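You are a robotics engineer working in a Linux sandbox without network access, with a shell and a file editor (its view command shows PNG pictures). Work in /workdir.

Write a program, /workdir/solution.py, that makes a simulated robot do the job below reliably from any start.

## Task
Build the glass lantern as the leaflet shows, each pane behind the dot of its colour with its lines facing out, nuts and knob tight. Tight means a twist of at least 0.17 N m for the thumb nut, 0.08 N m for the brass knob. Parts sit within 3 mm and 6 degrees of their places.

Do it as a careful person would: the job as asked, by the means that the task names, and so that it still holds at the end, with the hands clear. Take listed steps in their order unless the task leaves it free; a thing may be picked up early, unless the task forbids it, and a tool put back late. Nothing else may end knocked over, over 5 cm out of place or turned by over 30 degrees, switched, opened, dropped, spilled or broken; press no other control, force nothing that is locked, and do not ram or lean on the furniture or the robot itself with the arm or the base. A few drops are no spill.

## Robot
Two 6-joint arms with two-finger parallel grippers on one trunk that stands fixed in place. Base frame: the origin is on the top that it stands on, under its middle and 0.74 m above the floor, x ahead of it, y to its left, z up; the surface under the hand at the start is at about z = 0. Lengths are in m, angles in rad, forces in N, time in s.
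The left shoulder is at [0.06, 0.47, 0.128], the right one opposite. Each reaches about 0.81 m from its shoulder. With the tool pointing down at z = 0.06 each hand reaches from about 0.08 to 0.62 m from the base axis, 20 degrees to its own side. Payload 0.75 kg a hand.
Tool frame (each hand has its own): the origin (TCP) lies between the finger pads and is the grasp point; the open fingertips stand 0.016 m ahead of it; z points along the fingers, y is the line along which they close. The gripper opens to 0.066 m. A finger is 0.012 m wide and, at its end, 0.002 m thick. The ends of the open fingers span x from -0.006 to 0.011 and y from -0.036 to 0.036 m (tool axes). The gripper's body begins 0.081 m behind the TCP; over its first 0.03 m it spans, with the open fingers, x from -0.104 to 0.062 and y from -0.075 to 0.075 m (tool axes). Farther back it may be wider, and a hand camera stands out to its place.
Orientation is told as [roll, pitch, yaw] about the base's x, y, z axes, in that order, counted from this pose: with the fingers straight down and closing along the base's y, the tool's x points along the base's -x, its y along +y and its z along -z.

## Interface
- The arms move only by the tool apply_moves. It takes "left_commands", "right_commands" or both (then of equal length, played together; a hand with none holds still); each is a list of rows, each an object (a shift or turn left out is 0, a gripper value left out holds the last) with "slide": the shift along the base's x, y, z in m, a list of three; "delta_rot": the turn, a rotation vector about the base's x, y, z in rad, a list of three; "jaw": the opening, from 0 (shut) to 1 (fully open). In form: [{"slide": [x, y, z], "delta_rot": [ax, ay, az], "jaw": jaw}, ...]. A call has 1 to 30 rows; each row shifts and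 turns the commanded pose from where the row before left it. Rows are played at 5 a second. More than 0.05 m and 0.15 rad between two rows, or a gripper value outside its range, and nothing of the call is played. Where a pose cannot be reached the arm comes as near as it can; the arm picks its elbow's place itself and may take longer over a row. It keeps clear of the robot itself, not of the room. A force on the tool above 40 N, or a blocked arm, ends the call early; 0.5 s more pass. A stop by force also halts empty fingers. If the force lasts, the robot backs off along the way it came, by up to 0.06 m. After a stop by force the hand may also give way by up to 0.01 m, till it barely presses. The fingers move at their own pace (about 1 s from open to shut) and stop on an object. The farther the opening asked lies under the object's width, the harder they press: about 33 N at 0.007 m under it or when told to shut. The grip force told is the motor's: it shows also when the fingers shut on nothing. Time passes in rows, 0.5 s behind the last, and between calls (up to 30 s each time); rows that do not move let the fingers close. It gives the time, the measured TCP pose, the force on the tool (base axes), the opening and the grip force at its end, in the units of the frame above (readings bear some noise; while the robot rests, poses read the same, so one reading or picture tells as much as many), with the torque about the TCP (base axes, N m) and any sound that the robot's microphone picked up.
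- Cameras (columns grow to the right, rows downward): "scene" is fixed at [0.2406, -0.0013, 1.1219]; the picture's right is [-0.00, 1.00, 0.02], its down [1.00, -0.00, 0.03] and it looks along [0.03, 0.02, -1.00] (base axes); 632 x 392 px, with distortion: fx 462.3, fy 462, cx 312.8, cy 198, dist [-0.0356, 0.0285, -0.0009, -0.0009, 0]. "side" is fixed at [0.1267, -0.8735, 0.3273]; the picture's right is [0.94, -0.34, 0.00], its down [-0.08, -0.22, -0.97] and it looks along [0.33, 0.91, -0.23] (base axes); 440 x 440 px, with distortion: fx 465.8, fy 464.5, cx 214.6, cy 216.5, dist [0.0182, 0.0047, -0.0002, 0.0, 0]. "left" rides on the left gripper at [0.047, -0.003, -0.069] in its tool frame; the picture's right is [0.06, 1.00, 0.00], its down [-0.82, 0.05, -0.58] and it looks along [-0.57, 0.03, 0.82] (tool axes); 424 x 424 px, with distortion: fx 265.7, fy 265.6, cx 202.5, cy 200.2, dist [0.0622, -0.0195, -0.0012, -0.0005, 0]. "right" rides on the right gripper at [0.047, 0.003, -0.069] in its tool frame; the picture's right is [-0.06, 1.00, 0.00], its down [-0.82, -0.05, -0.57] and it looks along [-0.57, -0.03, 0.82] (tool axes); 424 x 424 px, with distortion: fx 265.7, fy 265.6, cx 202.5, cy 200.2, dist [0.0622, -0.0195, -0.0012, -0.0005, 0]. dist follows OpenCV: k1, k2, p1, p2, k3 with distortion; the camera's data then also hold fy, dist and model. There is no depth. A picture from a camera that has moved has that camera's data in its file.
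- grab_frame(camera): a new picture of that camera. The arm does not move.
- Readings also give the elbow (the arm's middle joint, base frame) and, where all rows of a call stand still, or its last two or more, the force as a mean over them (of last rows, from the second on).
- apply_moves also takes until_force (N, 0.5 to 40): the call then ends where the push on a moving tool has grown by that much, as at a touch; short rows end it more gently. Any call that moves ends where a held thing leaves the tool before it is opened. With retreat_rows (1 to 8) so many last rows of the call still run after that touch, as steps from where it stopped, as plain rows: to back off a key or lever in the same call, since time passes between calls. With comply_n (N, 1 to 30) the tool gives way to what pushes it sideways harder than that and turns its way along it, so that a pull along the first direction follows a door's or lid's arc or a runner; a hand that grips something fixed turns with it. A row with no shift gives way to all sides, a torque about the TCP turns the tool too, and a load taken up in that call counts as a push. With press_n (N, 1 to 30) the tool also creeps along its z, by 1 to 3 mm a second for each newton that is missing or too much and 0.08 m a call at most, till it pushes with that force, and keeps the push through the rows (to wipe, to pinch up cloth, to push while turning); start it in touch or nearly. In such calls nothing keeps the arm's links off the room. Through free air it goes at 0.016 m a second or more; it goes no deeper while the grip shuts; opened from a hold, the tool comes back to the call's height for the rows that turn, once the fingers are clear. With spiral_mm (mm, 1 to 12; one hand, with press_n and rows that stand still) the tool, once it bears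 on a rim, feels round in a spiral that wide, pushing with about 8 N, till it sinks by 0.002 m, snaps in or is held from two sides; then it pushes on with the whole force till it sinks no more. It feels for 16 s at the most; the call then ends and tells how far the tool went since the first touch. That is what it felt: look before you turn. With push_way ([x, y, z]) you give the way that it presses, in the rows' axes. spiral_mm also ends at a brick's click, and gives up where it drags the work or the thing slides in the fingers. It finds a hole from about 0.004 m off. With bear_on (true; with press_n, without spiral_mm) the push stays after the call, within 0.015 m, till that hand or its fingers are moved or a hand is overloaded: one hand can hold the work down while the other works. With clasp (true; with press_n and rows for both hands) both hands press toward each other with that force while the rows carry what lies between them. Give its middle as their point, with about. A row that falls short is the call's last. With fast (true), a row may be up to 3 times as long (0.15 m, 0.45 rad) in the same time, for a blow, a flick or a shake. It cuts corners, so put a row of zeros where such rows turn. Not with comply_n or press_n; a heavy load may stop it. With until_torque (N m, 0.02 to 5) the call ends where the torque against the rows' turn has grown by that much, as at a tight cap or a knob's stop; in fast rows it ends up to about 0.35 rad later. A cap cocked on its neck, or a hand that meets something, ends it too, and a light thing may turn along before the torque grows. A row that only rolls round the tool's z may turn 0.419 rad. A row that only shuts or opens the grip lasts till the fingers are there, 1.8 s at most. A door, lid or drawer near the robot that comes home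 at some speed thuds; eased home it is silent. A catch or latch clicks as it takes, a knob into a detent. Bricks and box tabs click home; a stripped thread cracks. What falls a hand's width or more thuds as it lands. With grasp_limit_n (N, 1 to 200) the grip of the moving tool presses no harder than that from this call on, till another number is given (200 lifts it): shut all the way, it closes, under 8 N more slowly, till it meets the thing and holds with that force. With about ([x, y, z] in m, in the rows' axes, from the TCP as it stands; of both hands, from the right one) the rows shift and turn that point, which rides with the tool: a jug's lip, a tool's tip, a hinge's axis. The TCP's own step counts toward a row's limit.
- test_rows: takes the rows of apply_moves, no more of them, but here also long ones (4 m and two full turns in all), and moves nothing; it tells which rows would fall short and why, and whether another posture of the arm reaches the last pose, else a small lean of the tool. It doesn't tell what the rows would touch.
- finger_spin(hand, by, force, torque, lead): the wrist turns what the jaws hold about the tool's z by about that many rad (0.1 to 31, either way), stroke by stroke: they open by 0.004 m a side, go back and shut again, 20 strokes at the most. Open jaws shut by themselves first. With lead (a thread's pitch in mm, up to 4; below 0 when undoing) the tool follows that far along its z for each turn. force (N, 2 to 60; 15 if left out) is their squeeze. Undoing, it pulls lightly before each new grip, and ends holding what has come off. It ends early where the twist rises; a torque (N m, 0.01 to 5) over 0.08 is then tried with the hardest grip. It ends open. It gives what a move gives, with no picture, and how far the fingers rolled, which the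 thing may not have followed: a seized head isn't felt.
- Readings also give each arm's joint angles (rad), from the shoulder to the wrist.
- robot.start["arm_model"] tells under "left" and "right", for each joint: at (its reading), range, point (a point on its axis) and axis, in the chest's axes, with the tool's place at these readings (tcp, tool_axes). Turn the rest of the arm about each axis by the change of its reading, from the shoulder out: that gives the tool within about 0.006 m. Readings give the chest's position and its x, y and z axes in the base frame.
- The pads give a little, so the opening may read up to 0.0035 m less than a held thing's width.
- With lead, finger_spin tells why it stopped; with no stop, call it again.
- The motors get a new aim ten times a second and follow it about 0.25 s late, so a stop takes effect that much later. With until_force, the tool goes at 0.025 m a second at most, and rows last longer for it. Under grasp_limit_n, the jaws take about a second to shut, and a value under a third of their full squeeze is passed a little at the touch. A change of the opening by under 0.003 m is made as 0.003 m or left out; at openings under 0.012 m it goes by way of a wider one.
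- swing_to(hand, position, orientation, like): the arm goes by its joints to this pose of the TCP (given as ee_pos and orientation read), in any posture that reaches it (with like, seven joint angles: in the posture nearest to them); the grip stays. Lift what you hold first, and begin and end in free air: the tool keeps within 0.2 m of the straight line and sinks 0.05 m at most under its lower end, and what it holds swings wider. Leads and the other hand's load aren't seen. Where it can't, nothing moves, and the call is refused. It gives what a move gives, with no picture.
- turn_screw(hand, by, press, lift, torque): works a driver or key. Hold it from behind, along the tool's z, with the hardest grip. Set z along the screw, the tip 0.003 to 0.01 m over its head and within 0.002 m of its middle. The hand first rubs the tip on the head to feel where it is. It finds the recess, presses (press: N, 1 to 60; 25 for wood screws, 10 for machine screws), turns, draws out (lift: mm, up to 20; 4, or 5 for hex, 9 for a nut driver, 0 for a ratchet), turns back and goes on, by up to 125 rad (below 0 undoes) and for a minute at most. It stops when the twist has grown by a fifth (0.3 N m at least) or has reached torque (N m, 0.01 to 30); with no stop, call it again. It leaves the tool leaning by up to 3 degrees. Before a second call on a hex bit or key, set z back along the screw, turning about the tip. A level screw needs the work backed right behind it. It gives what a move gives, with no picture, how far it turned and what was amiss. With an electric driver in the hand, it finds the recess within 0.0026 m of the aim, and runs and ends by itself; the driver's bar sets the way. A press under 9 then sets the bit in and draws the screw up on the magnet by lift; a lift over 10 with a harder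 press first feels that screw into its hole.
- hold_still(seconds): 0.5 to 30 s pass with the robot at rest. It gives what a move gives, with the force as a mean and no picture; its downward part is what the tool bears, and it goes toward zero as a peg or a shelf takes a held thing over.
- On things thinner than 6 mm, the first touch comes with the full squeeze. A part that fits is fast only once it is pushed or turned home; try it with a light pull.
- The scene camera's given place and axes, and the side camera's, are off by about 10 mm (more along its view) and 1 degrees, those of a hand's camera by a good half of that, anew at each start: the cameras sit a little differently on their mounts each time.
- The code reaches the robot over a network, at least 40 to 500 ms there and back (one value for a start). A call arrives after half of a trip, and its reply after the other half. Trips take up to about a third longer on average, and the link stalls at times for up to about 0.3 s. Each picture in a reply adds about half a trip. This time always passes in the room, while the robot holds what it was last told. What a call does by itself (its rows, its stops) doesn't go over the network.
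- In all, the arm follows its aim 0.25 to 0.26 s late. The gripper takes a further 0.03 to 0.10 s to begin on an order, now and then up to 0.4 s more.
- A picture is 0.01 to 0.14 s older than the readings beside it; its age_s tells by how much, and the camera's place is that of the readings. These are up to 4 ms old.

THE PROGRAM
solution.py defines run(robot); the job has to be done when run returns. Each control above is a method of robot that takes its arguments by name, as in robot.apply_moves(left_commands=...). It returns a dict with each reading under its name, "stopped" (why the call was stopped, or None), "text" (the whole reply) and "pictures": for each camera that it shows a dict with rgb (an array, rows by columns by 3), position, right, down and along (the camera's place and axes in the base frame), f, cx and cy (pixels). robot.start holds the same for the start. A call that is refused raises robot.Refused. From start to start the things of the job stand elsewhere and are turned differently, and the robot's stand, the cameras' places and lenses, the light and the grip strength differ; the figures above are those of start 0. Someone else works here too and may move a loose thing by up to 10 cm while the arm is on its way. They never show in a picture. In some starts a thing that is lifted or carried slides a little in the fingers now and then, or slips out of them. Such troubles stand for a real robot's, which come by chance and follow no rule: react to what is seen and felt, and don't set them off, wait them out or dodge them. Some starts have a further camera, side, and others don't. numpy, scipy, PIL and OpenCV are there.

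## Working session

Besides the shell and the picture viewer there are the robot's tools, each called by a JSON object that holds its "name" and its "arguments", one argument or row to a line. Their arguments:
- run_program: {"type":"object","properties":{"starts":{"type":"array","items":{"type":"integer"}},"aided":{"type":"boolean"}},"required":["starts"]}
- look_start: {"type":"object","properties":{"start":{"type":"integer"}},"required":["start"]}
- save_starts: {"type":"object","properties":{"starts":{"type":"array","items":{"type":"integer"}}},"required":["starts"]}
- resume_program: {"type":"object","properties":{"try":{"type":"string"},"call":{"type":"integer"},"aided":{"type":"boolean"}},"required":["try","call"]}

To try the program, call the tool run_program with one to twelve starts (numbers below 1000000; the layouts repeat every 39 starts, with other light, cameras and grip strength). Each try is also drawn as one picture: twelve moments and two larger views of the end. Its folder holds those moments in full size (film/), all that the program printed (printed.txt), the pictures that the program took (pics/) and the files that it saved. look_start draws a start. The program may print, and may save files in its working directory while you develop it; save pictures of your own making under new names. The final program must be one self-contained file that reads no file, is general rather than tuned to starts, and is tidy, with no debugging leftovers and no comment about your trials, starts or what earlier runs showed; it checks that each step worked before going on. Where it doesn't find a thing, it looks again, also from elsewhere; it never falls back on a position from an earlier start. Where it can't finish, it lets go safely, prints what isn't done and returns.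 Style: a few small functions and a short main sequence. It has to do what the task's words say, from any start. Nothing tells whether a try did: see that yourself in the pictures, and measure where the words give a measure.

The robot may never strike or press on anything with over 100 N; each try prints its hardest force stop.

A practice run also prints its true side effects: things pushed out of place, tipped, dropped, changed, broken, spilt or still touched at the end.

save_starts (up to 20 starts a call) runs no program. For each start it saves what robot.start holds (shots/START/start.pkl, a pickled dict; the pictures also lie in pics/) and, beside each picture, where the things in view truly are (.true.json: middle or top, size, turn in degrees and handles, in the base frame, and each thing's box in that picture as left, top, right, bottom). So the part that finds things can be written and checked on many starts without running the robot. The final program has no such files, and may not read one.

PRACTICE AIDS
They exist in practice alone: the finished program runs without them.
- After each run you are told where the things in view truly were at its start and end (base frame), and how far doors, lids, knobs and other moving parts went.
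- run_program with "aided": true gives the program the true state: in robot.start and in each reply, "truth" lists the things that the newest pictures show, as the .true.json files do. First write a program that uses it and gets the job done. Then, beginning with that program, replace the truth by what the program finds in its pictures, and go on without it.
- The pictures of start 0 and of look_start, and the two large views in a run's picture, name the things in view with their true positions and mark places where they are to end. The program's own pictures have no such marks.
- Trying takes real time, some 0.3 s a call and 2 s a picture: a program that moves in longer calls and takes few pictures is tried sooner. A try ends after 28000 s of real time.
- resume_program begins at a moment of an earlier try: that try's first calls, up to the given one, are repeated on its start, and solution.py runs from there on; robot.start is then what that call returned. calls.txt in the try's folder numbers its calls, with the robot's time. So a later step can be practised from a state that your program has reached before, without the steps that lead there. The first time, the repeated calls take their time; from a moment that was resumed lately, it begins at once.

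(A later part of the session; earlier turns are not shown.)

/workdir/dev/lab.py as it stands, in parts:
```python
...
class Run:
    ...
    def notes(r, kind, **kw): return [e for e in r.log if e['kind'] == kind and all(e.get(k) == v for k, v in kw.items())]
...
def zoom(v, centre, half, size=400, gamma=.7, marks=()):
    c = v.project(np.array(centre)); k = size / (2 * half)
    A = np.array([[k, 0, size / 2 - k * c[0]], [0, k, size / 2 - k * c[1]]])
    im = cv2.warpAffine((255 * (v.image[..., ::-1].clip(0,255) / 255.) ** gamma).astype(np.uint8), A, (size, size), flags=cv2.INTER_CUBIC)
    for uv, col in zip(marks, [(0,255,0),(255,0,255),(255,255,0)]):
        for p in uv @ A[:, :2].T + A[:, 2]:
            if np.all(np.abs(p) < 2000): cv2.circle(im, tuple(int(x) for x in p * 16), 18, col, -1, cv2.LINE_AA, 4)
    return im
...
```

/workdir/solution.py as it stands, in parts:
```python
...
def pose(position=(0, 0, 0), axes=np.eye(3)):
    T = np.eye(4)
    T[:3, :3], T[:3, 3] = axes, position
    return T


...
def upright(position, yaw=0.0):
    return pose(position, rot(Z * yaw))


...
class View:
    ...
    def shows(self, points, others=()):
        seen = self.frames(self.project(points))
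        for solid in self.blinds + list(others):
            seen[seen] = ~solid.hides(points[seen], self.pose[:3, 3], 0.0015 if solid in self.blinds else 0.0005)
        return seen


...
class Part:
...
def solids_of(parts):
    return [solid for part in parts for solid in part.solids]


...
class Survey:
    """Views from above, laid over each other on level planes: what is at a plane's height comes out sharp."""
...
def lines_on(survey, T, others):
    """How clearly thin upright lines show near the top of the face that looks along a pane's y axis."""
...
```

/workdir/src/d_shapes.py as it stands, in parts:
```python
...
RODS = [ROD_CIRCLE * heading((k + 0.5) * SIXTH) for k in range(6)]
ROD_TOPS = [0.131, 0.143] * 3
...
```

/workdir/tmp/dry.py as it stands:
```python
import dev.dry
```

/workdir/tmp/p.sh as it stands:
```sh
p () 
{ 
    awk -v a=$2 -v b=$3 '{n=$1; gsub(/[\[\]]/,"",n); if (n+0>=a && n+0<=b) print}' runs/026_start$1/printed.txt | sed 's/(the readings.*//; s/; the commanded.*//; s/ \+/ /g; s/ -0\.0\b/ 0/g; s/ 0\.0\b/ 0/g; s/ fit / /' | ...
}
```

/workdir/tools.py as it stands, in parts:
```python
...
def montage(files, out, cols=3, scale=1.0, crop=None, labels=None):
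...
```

View /workdir/tmp/m1.png

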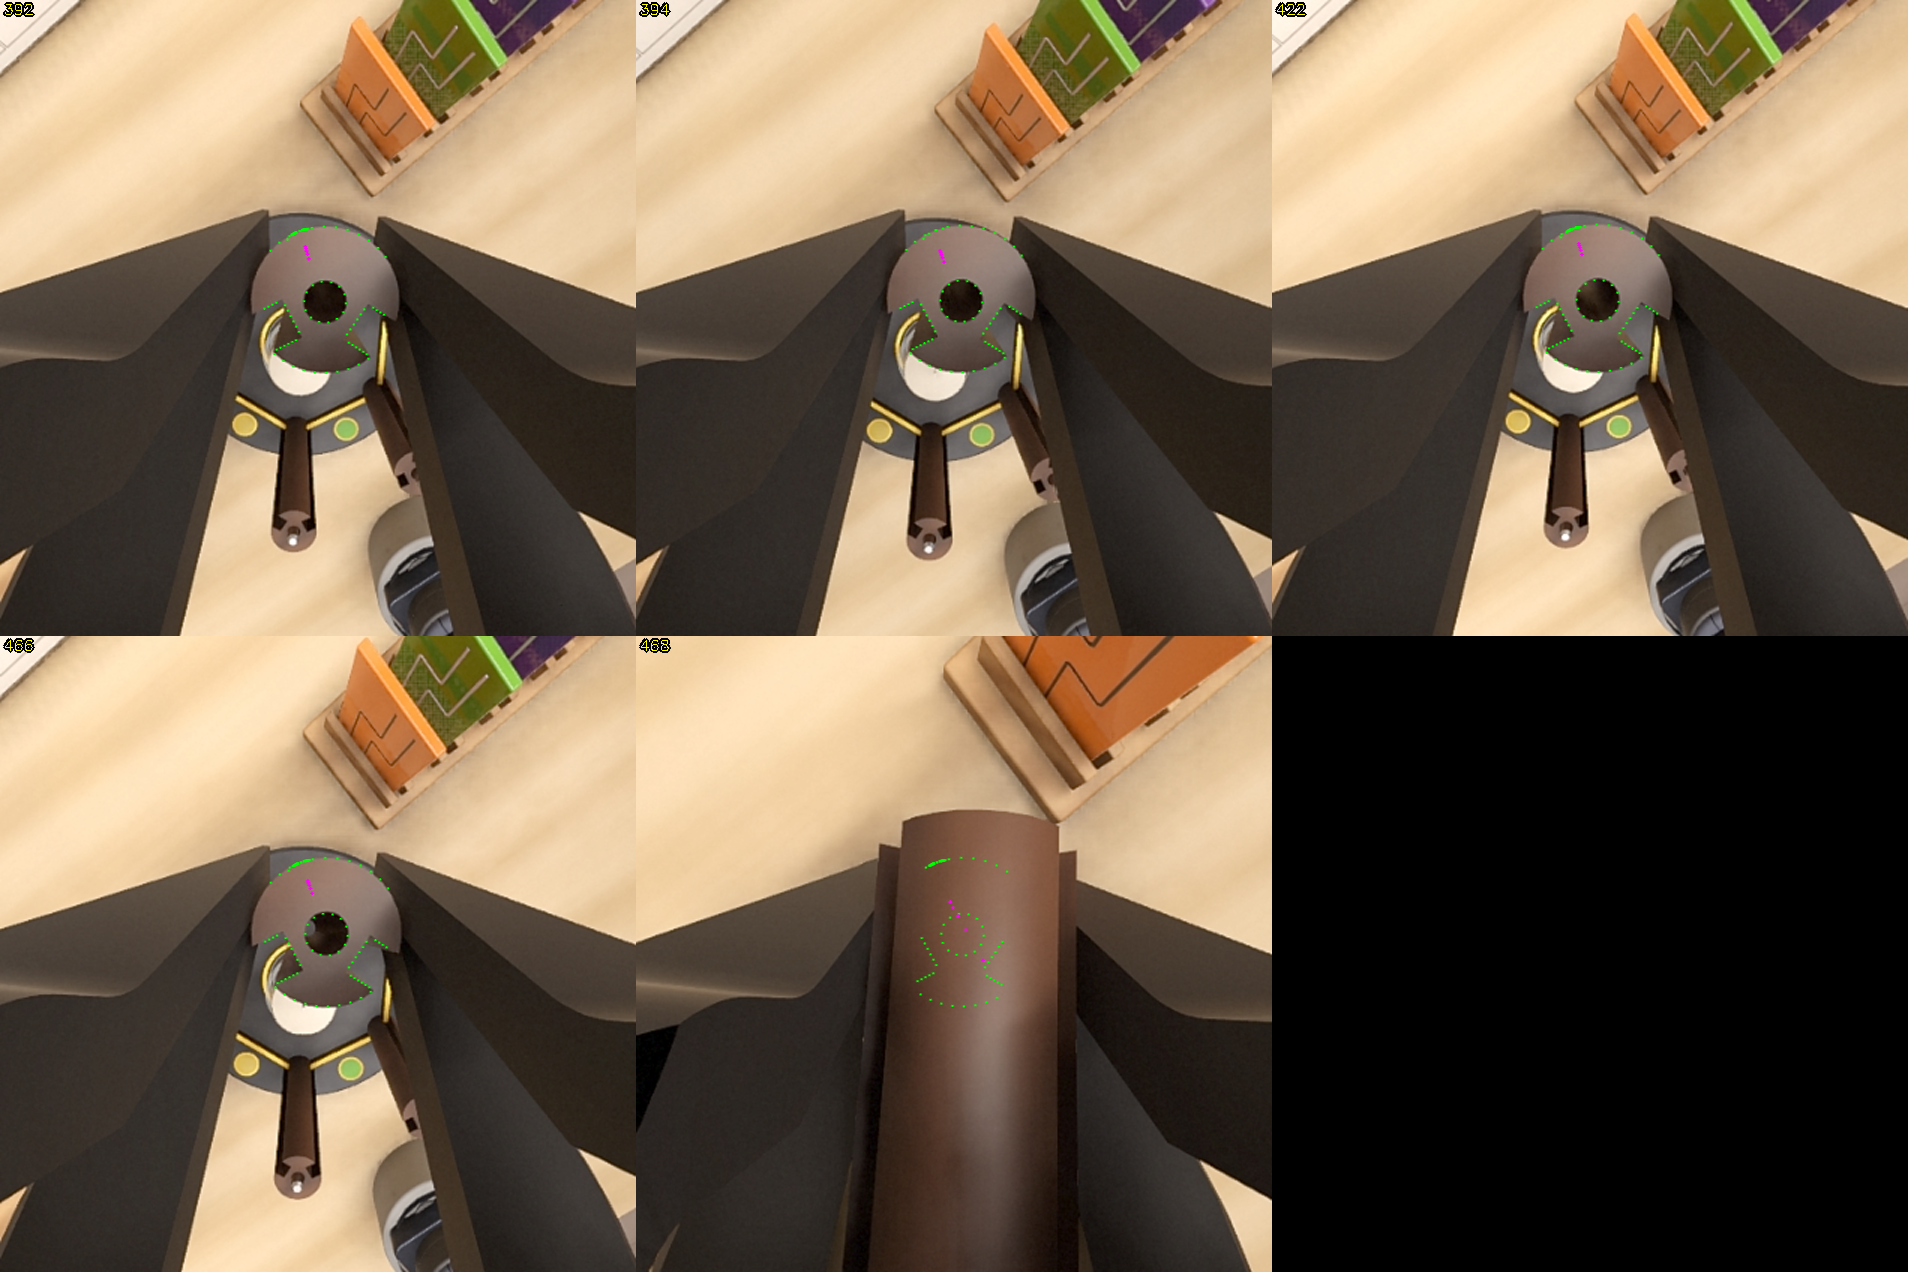

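```bash
cd /workdir; cat > tmp/a.py <<'E'
from dev.lab import *
import solution as s
for st in (43,48,56,66,67,75,76,80):
    r=Run('026_start%d'%st)
    e=[e for e in r.notes('survey') if sum(k=='pane' for k,_,_ in e['found'])==6][-1]
    sv=Survey([Vw(r,v) for v in e['views']])
    panes=[Part(*x) for x in e['found'] if x[0]=='pane']; panes.sort(key=lambda p:p.pose[1,3])
    out=[]
    for p in panes:
        T=p.pose if p.pose[1,1]>0 else p.pose@upright(0*Z,np.pi)
        o=solids_of(q for q in panes if q is not p)
        out.append('%s%s %.3f/%.3f'%(p.colour[:3],'+' if p.pose[1,1]>0 else '-',lines_on(sv,T,o),lines_on(sv,T@upright(0*Z,np.pi),o)))
    print(st,*out,sep='  ')
    if st in(43,48):
        ims=[]
        c=np.mean([p.pose[:3,3] for p in panes],0)+.05*Z
        V=[v for v in sv.views if v.shows(c[None])[0] and norm(v.pose[:3,3]-c)<.5]
        for v in V[:8]: ims.append(zoom(v,c,.15*265/norm(v.pose[:3,3]-c),400))
        montage(ims,'tmp/m%d.png'%st,4)
E
./py tmp/a.py
```

```text
43  yel+ 0.268/0.007  blu+ nan/0.028  red+ nan/0.047  pur- 0.030/0.061  gre+ nan/0.031  ora+ 0.226/0.035
48  yel- nan/0.018  blu- nan/0.052  red- nan/0.060  pur+ 0.064/0.061  gre- 0.026/0.061  ora+ 0.056/0.027
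56  yel+ nan/0.022  blu+ 0.129/nan  red+ nan/0.040  pur+ nan/0.084  gre+ 0.629/0.012  ora+ 0.304/0.013
66  yel+ 0.293/0.014  blu+ nan/0.037  red+ nan/0.043  pur+ nan/0.065  gre+ nan/0.041  ora+ 0.192/0.050
67  yel+ nan/0.007  blu+ nan/0.049  red+ 0.706/0.078  pur+ 0.313/0.038  gre+ 0.449/0.034  ora+ 0.148/0.019
75  yel+ 0.222/0.018  blu+ nan/0.021  red+ nan/0.042  pur+ 0.034/0.041  gre+ nan/0.050  ora+ 0.157/0.041
76  yel+ 0.309/0.002  blu+ nan/0.013  red+ 0.057/0.028  pur+ nan/0.039  gre+ nan/0.016  ora+ 0.187/0.029
80  yel+ nan/nan  blu+ nan/0.052  red+ nan/0.024  pur+ nan/0.027  gre+ nan/0.035  ora+ 0.212/0.030
```

View /workdir/tmp/m48.png

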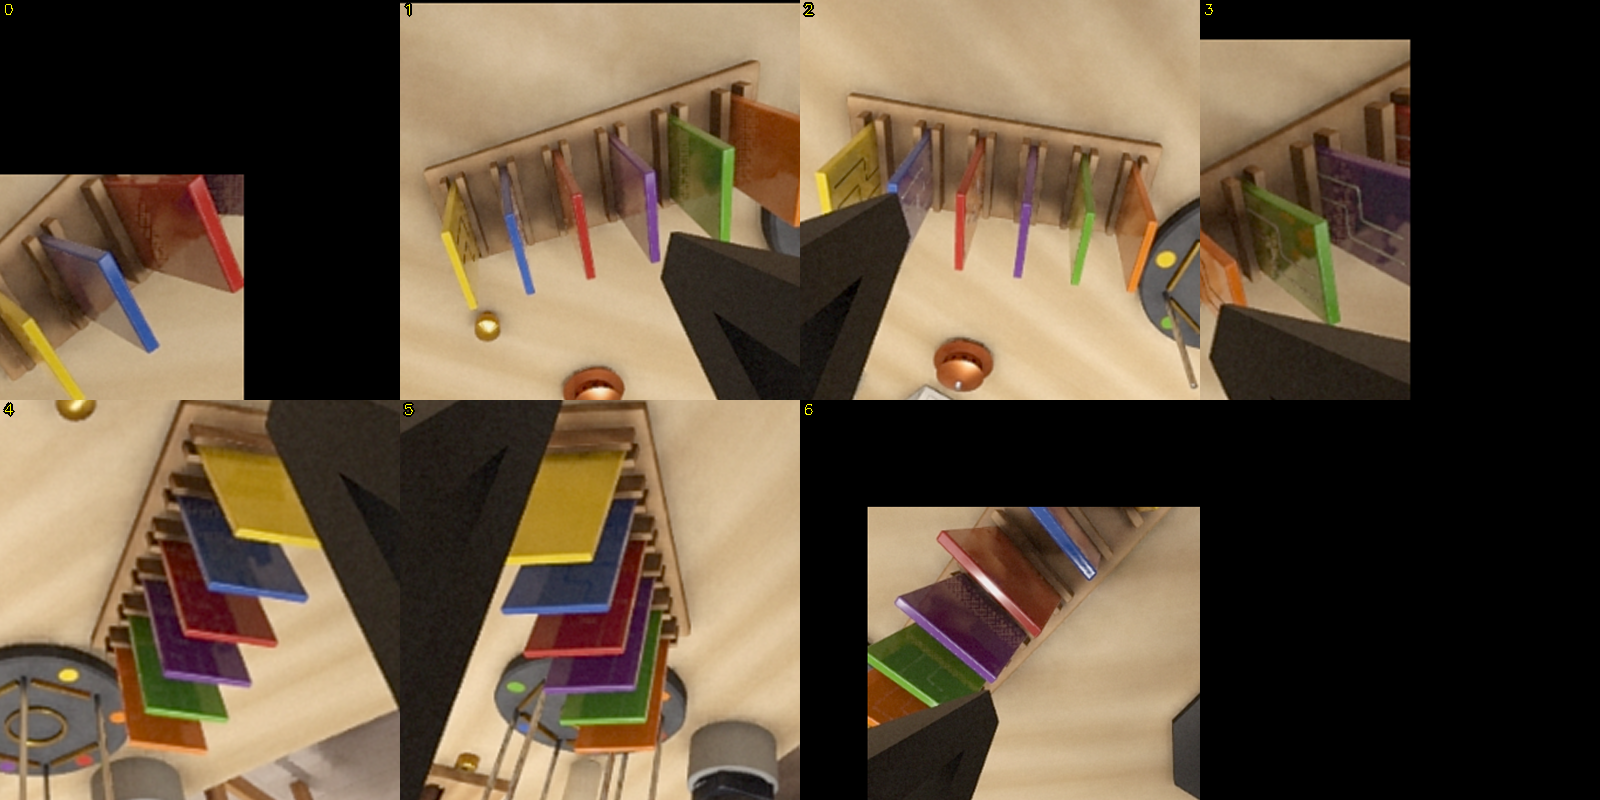

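```bash
cd /workdir; cat > tmp/a.py <<'E'
from dev.lab import *
r=Run('026_start56')
for f in r.notes('fit'):
    if f['what']=='post' and 390<=f['call']<=468 and 'height' in f['tag']:
        b=[p for p in f['parts'] if p[0]=='base'][0][1]
        S=b@upright(RODS[5]+ROD_TOPS[5]*Z); L=inv(S)@f['T']; q=r.replies[f['call']][2]
        print(f['call'],(L[:3,3]*1e3).round(1),np.degrees(L[:2,2]).round(1),f['view']['q'].round(2),np.round(q['left_ft_force'],0),(b[:3,3]*1e3).round(1), (inv(S)@f['view']['tcp'])[:3,3].round(4))
E
./py tmp/a.py; . tmp/p.sh; grep -n -E "^[0-9]+ (----|RESULT)" runs/026_start75/printed.txt | tail -6 | cut -c1-100;  awk '/---- top ring/{f=1} /---- thumb/{f=0} f' runs/026_start75/printed.txt | grep -E "LINED|plan|grip|take|hover|STOP" | cut -c1-140
```

```text
514:755 ---- thumb nut 1
599:865 RESULT thumb nut 1 [ 0.1 -0.1  2.2] 0.0 deg, share 0.65
600:865 ---- thumb nut 2
629:966 ---- thumb nut 2
823:1182 ---- thumb nut 2
966:1335 ---- thumb nut 2
  604 plan ring  left cost 0.03 lean 0.00 q5 -1.01 -> -0.33  (0.0s)
  609 fit standing/take ring 0.89 n145 -0.6 0.0 -0.0 -0.0 0.0 0.3
  616 grip ring opening 0.0564 off 1.1 -1.1 -0.6 
  618 fit held/take ring 0.66 n85 -3.6 -5.0 0.5 -0.5 -0.5 -1.1
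  620 fit held/hover ring 0.70 n86 -0.7 0.4 0.5 0.4 1.0 -0.7
  620 fit lantern/hover base 0.00 n0 0.0 0.0 0.0 0.0 -0.0 0.0
  626 LINED probe [0. 0.] off [-0.53  0.02  6.89] turn 0.2 tilt [-0.   0.2] [ 1.6 -2.5  5.2]
  636 LINED probe [0. 0.] off [-0.23 -0.19  8.14] turn -0.1 tilt [-0.2  0.3] [  6.7 -16.2   3.9]
  644 LINED probe [0. 1.] off [-0.02  0.52  4.38] turn 0.2 tilt [0.5 0.5] [ 1.3 -1.2  8.1]
  650 LINED probe [-0. -1.] off [ 0.41 -0.83  4.74] turn -0.1 tilt [0.4 0.7] [ 0.9 -1.9  8.7]
  656 LINED probe [1. 0.] off [ 1.17 -0.52  2.66] turn 0.1 tilt [0.6 0.6] [ 2.5 -1.7  7.8]
  672 LINED probe [-1.  0.] off [-0.82  1.26  3.6 ] turn -0.1 tilt [0.1 0.2] [ 1.8 -2.1  8.3]
  678 LINED probe [0.7 0.7] off [0.57 0.07 2.84] turn 0.1 tilt [0.4 0.5] [ 0.8 -1.4  6.4]
  688 LINED probe [-0.7 -0.7] off [-0.36 -0.35  4.25] turn -0.1 tilt [0.2 0.4] [ 0.  -2.4  7.7]
  692 LINED probe [-0.7  0.7] off [-0.37  0.96  4.24] turn -0.2 tilt [0.  0.5] [ 0.7 -0.7  4.3]
  706 LINED probe [ 0.7 -0.7] off [ 0.93 -0.25  3.88] turn 0.2 tilt [-0.   0.3] [ 1.7 -2.5  6.5]
  714 LINED probe [0. 2.] off [-0.22  1.55  3.3 ] turn -0.1 tilt [-0.1  0.1] [-0.1 -1.1  4.5]
  730 LINED probe [-0. -2.] off [-0.22 -2.93  3.12] turn -0.2 tilt [-0.1 -0. ] [ 0.3 -0.8  4.5]
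  738 LINED probe [2. 0.] off [ 2.73 -0.22  2.89] turn -0.0 tilt [ 0. -0.] [ 0.2 -0.6  5. ]
  742 LINED probe [-2.  0.] off [-2.73  0.13  4.29] turn 0.2 tilt [-0.3 -0. ] [0.9 3.6 1.1]
  746 LINED probe [1.4 1.4] off [0.98 1.67 2.71] turn 0.0 tilt [-0.6 -0.6] [ 1.  -0.5  3.1]Traceback (most recent call last):
  File "/workdir/tmp/a.py", line 7, in <module>
    print(f['call'],(L[:3,3]*1e3).round(1),np.degrees(L[:2,2]).round(1),f['view']['q'].round(2),np.round(q['left_ft_force'],0),(b[:3,3]*1e3).round(1), (inv(S)@f['view']['tcp'])[:3,3].round(4))
                                                                                                         ~^^^^^^^^^^^^^^^^^
KeyError: 'left_ft_force'
```

```bash
cd /workdir; sed -i "s/q=r.replies\[f\['call'\]\]\[2\]/q=r.replies[f['call']-1][2]/" tmp/a.py; ./py tmp/a.py; sed -n 1,200p dev/dry.py; cat dryall.sh py
```

```text
394 [ 1.5 -1.3 -0.3] [-0.6  0.4] [-1.29  0.83  0.45  0.24  1.45  2.55] [  7. -27.  13.] [221.5 -29.8   0.6] [ 0.0004 -0.0007  0.0973]
400 [ 1.8 -1.3  0.1] [-0.6  0.8] [-1.29  0.82  0.47  0.24  1.44  2.56] [  8. -26.  13.] [221.4 -29.9   0.5] [0.0005 0.0001 0.0976]
412 [ 1.2 -2.7 -0.2] [-0.8  0.8] [-1.29  0.83  0.45  0.25  1.46  2.54] [  7. -26.  13.] [221.7 -29.8   0.6] [-0.0004 -0.0013  0.0971]
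420 [2.1 0.9 0.1] [-0.5  0.2] [-1.29  0.83  0.44  0.24  1.47  2.56] [  9. -27.  13.] [221.5 -29.8   0.6] [0.001  0.0014 0.0973]
424 [ 0.5 -0.4  0.1] [-0.7  0.7] [-1.29  0.82  0.48  0.24  1.45  2.54] [  8. -27.  12.] [221.6 -29.6   0.6] [-0.0009  0.0009  0.0973]
430 [ 2.4 -0.3  0.2] [-0.8  0.6] [-1.29  0.83  0.46  0.24  1.45  2.55] [  8. -25.  13.] [221.5 -29.9   0.6] [0.0008 0.0009 0.0974]
434 [-0.8 -1.6  0.2] [-0.6  0.9] [-1.29  0.82  0.48  0.24  1.45  2.55] [  8. -26.  14.] [221.5 -29.6   0.6] [-0.0021  0.      0.0973]
438 [ 2.2 -0.2  0.5] [-0.8  0.9] [-1.29  0.81  0.48  0.24  1.44  2.55] [  7. -26.  13.] [221.5 -29.8   0.5] [0.0005 0.0015 0.0975]
458 [ 1.9 -2.   0.4] [-0.9  0.9] [-1.29  0.82  0.47  0.24  1.45  2.55] [  7. -26.  13.] [221.4 -29.8   0.5] [ 0.0001 -0.0001  0.0971]
466 [ 1.1 -0.  -7.1] [-0.4  0.1] [-1.29  0.83  0.48  0.24  1.45  2.55] [  9. -28.  11.] [221.5 -29.6   0.3] [-0.0001  0.0004  0.0898]
468 [   6.3   -1.  -110.4] [-1.2  1.1] [-1.28  0.78  0.92  0.27  1.05  2.44] [-1.  3. 11.] [221.5 -29.6   0.3] [ 0.0037  0.0012 -0.0136]
"""Kinematic dry run with stubbed vision: checks planning and the code paths."""
from dev.lab import *
import json, io, contextlib, time
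KIND={'post':('post',.053,np.pi),'pane':('pane',.05,np.pi),'cup':('cup',.016,0),'votive':('candle',.025,0),'top ring':('ring',.004,0),'nut':('nut',.006,0),'cap':('cap',.0222,0),'knob':('knob',.0147,0)}
def things(n):
    th={}
    for f in glob.glob(f'shots/{n}/pics/000_*.true.json'):
        for t in json.load(open(f))['things']: th[t['name'],tuple(t['centre'])]=t
    return list(th.values())
class Fake:
    Refused=RuntimeError
    def __init__(m,n):
        m.start=pickle.load(open(f'shots/{n}/start.pkl','rb')); m.arms={k:Arm(m,k) for k in ('left','right')}
        m.C={k:a.forward(a.aim) for k,a in m.arms.items()}; m.open=dict(left=.066,right=.066); m.width=.02; m.strokes=0; m.torque=0; m.calls=0; m.rows=0; m.floor=None
    def reply(m,stopped=None):
        r=dict(stopped=stopped,text='')
        for k,a in m.arms.items():
            T=a.forward(a.q); r.update({k+'_ee_pos':T[:3,3],k+'_orientation':Rotation.from_matrix(T[:3,:3]@DOWN).as_euler('xyz'),k+'_gripper_width':m.open[k],k+'_wrist_torque':[0,0,m.torque],k+'_ft_force':[0,0,0],k+'_finger_force':0})
        return r
    def apply_moves(m,left_commands=None,right_commands=None,until_torque=None,grasp_limit_n=None):
        k='left' if left_commands else 'right'; a=m.arms[k]; rows=left_commands or right_commands; assert len(rows)<=30; m.calls+=1; m.rows+=len(rows)
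        for row in rows:
            sl,dr=np.array(row.get('slide',[0,0,0.])),np.array(row.get('delta_rot',[0,0,0.])); assert norm(sl)<=.05 and norm(dr)<=.15
            if 'jaw' in row: assert 0<=row['jaw']<=1; m.open[k]=row['jaw']*.066 or m.width-.002; m.torque=0
            m.C[k]=pose(m.C[k][:3,3]+sl,rot(dr)@m.C[k][:3,:3]); aim=a.joints(m.C[k])
            if norm(a.wrist(m.C[k]))>.6055 or (aim<JOINT_LOW-.1).any() or (aim>JOINT_HIGH+.1).any(): print('UNREACHABLE',k,aim.round(2),norm(a.wrist(m.C[k])))
            sag,band=friction(a.q); e=aim-sag-a.q; q=a.q+e-np.clip(e,-band,band)
            if m.floor: q[:5]=a.q[:5]
            a.q=q
        m.torque*=1.4
        if until_torque:
            m.strokes+=1
            if m.strokes%5==0: m.torque=.1; m.C[k]=a.forward(a.resting_aim); return m.reply('torque')
        return m.reply()
def dry(n):
    R=Fake(n); th=things(n); O=s._O
    def snap(arm):
        class V: pose=arm.tcp@arm.mount
        R.calls+=1; return V
    def find_base(b):
        if b.base not in b.parts:
            t=[t for t in th if 'base' in t['name']][0]; b.base.pose=upright(np.array(t['centre'])*[1,1,0],np.radians(t['yaw'])-np.pi/2); b.parts.append(b.base)
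    def study_base(b):
        b.dots=COLOURS
        for arm,st in itertools.product(b.arms,STUDIES):
            T=study_pose(arm,b.base,*st)
            if arm.reaches(T) and gap(hand(T,OPEN),b.fixtures)>.015: travel(b,arm,T,opening=OPEN)
    def read_table(b,_):
        if len(b.parts)>1: return
        b.walls=[box((.69,.8),(-1,1),(0,.7))]
        for t in th:
            for w,(kind,h,y) in KIND.items():
                if t['name'].endswith(w) or w=='votive' and w in t['name']: b.parts.append(Part(kind,upright(np.array(t['centre'][:2]+[t['foot_top_z'][0]]),np.radians(t['yaw'])+y),t['name'].split()[0] if kind=='pane' else None))
        rng=np.random.default_rng(n); P=sorted(b.loose('post'),key=lambda p:p.pose[:3,3]@b.loose('post')[0].pose[:3,0])[-3:]
        for p in P: b.parts.append(Part('nut',pose(carry(p.pose,np.array([.057,0,0])))))
        mask=np.zeros(CELLS.shape[:2],bool)
        for p in b.loose('pane'): l=carry(inv(p.pose),CELLS); mask|=(abs(l[...,0])<.044)&(abs(l[...,1])<.025)
        for p in b.loose('post'): l=carry(inv(p.pose),CELLS); mask|=(abs(l[...,0]+.02)<.06)&(abs(l[...,1])<.032)
        for p in b.loose('ring'): l=carry(inv(p.pose),CELLS); mask|=norm(l[...,:2],axis=2)<.1
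        b.clutter=CELL*ndimage.distance_transform_edt(~mask)
        for kind in ('cap','knob'):
            while 1:
                p=np.array([rng.uniform(.15,.665),rng.uniform(-.47,-.05),0])
                if b.room(p[None])[0]>(.03 if p[0]>.62 else .07) and norm(p-[.06,-.47,0])<.64: b.parts.append(Part(kind,pose(p))); break
        print('missing',{k:l.count-len(b.loose(k)) for k,l in LOOKS.items() if k!='base' and l.count!=len(b.loose(k))})
    def close_in(b,arm,part,*a): R.width=HANDLING[part.kind].width; return close0(b,arm,part,*a)
    def roll(*a,**k):
        R.floor=True; r=roll0(*a,**k); return r
    def let_go(arm): R.floor=False; return let0(arm)
    def install(b,seat):
        if [p for p in b.loose(seat.kind) if p.colour==seat.colour]: return inst0(b,seat)
        if seat.anchor!='cap' and seat.kind in('ring','cap'): p=Part(seat.kind,locate(b,seat)); p.seated=True; p.seat=seat; b.parts.append(p)
    s.snap,s.find_base,s.study_base,s.read_table,s.Survey,s.close_in,s.roll,s.let_go,s.install=snap,find_base,study_base,read_table,lambda v:None,close_in,roll,let_go,install
    s.refit=lambda b,v,part,*a,**k:(part.pose,1.)
    s.CALLS[0]=0; O['run'](R); print('calls',R.calls,'rows',R.rows)
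close0,roll0,let0,inst0=s.close_in,s.roll,s.let_go,s.install
if __name__=='__main__' or True:
    for n in map(int,sys.argv[1:]):
        f=io.StringIO(); t=time.time()
        with contextlib.redirect_stdout(f):
            try: dry(n)
            except Exception: import traceback; traceback.print_exc(file=f,limit=-4)
        open(f'tmp/dry{n}.txt','w').write(f.getvalue())
        print(n,'%.0fs'%(time.time()-t),*[l for l in f.getvalue().splitlines() if not l.startswith(('  0','0 ')) or 'SHIFT' in l],sep=' | ')
export OMP_NUM_THREADS=1 OPENBLAS_NUM_THREADS=1; (./py tmp/dry.py $(seq 0 2 38) > tmp/o1.txt 2>&1 &  ./py tmp/dry.py $(seq 1 2 38) > tmp/o2.txt 2>&1; wait); cat tmp/o1.txt tmp/o2.txt | sed 's/0 SHIFTED \([a-z]*\) \[[^]]*\] \[[^]]*\]/\1/g; s/missing {} | //; s/ | / /g; s/ rows.*//' > tmp/o3.txt;  grep -v "Tr\|UNR" tmp/o3.txt | tr '\n' ';'; echo; grep "Tr\|UNR" tmp/o3.txt | cut -c1-400 | head -8
#!/bin/bash
cd /workdir; rm -f tmp/m1.png; PYTHONPATH=$PYTHONPATH:/workdir python3 "$@"
```

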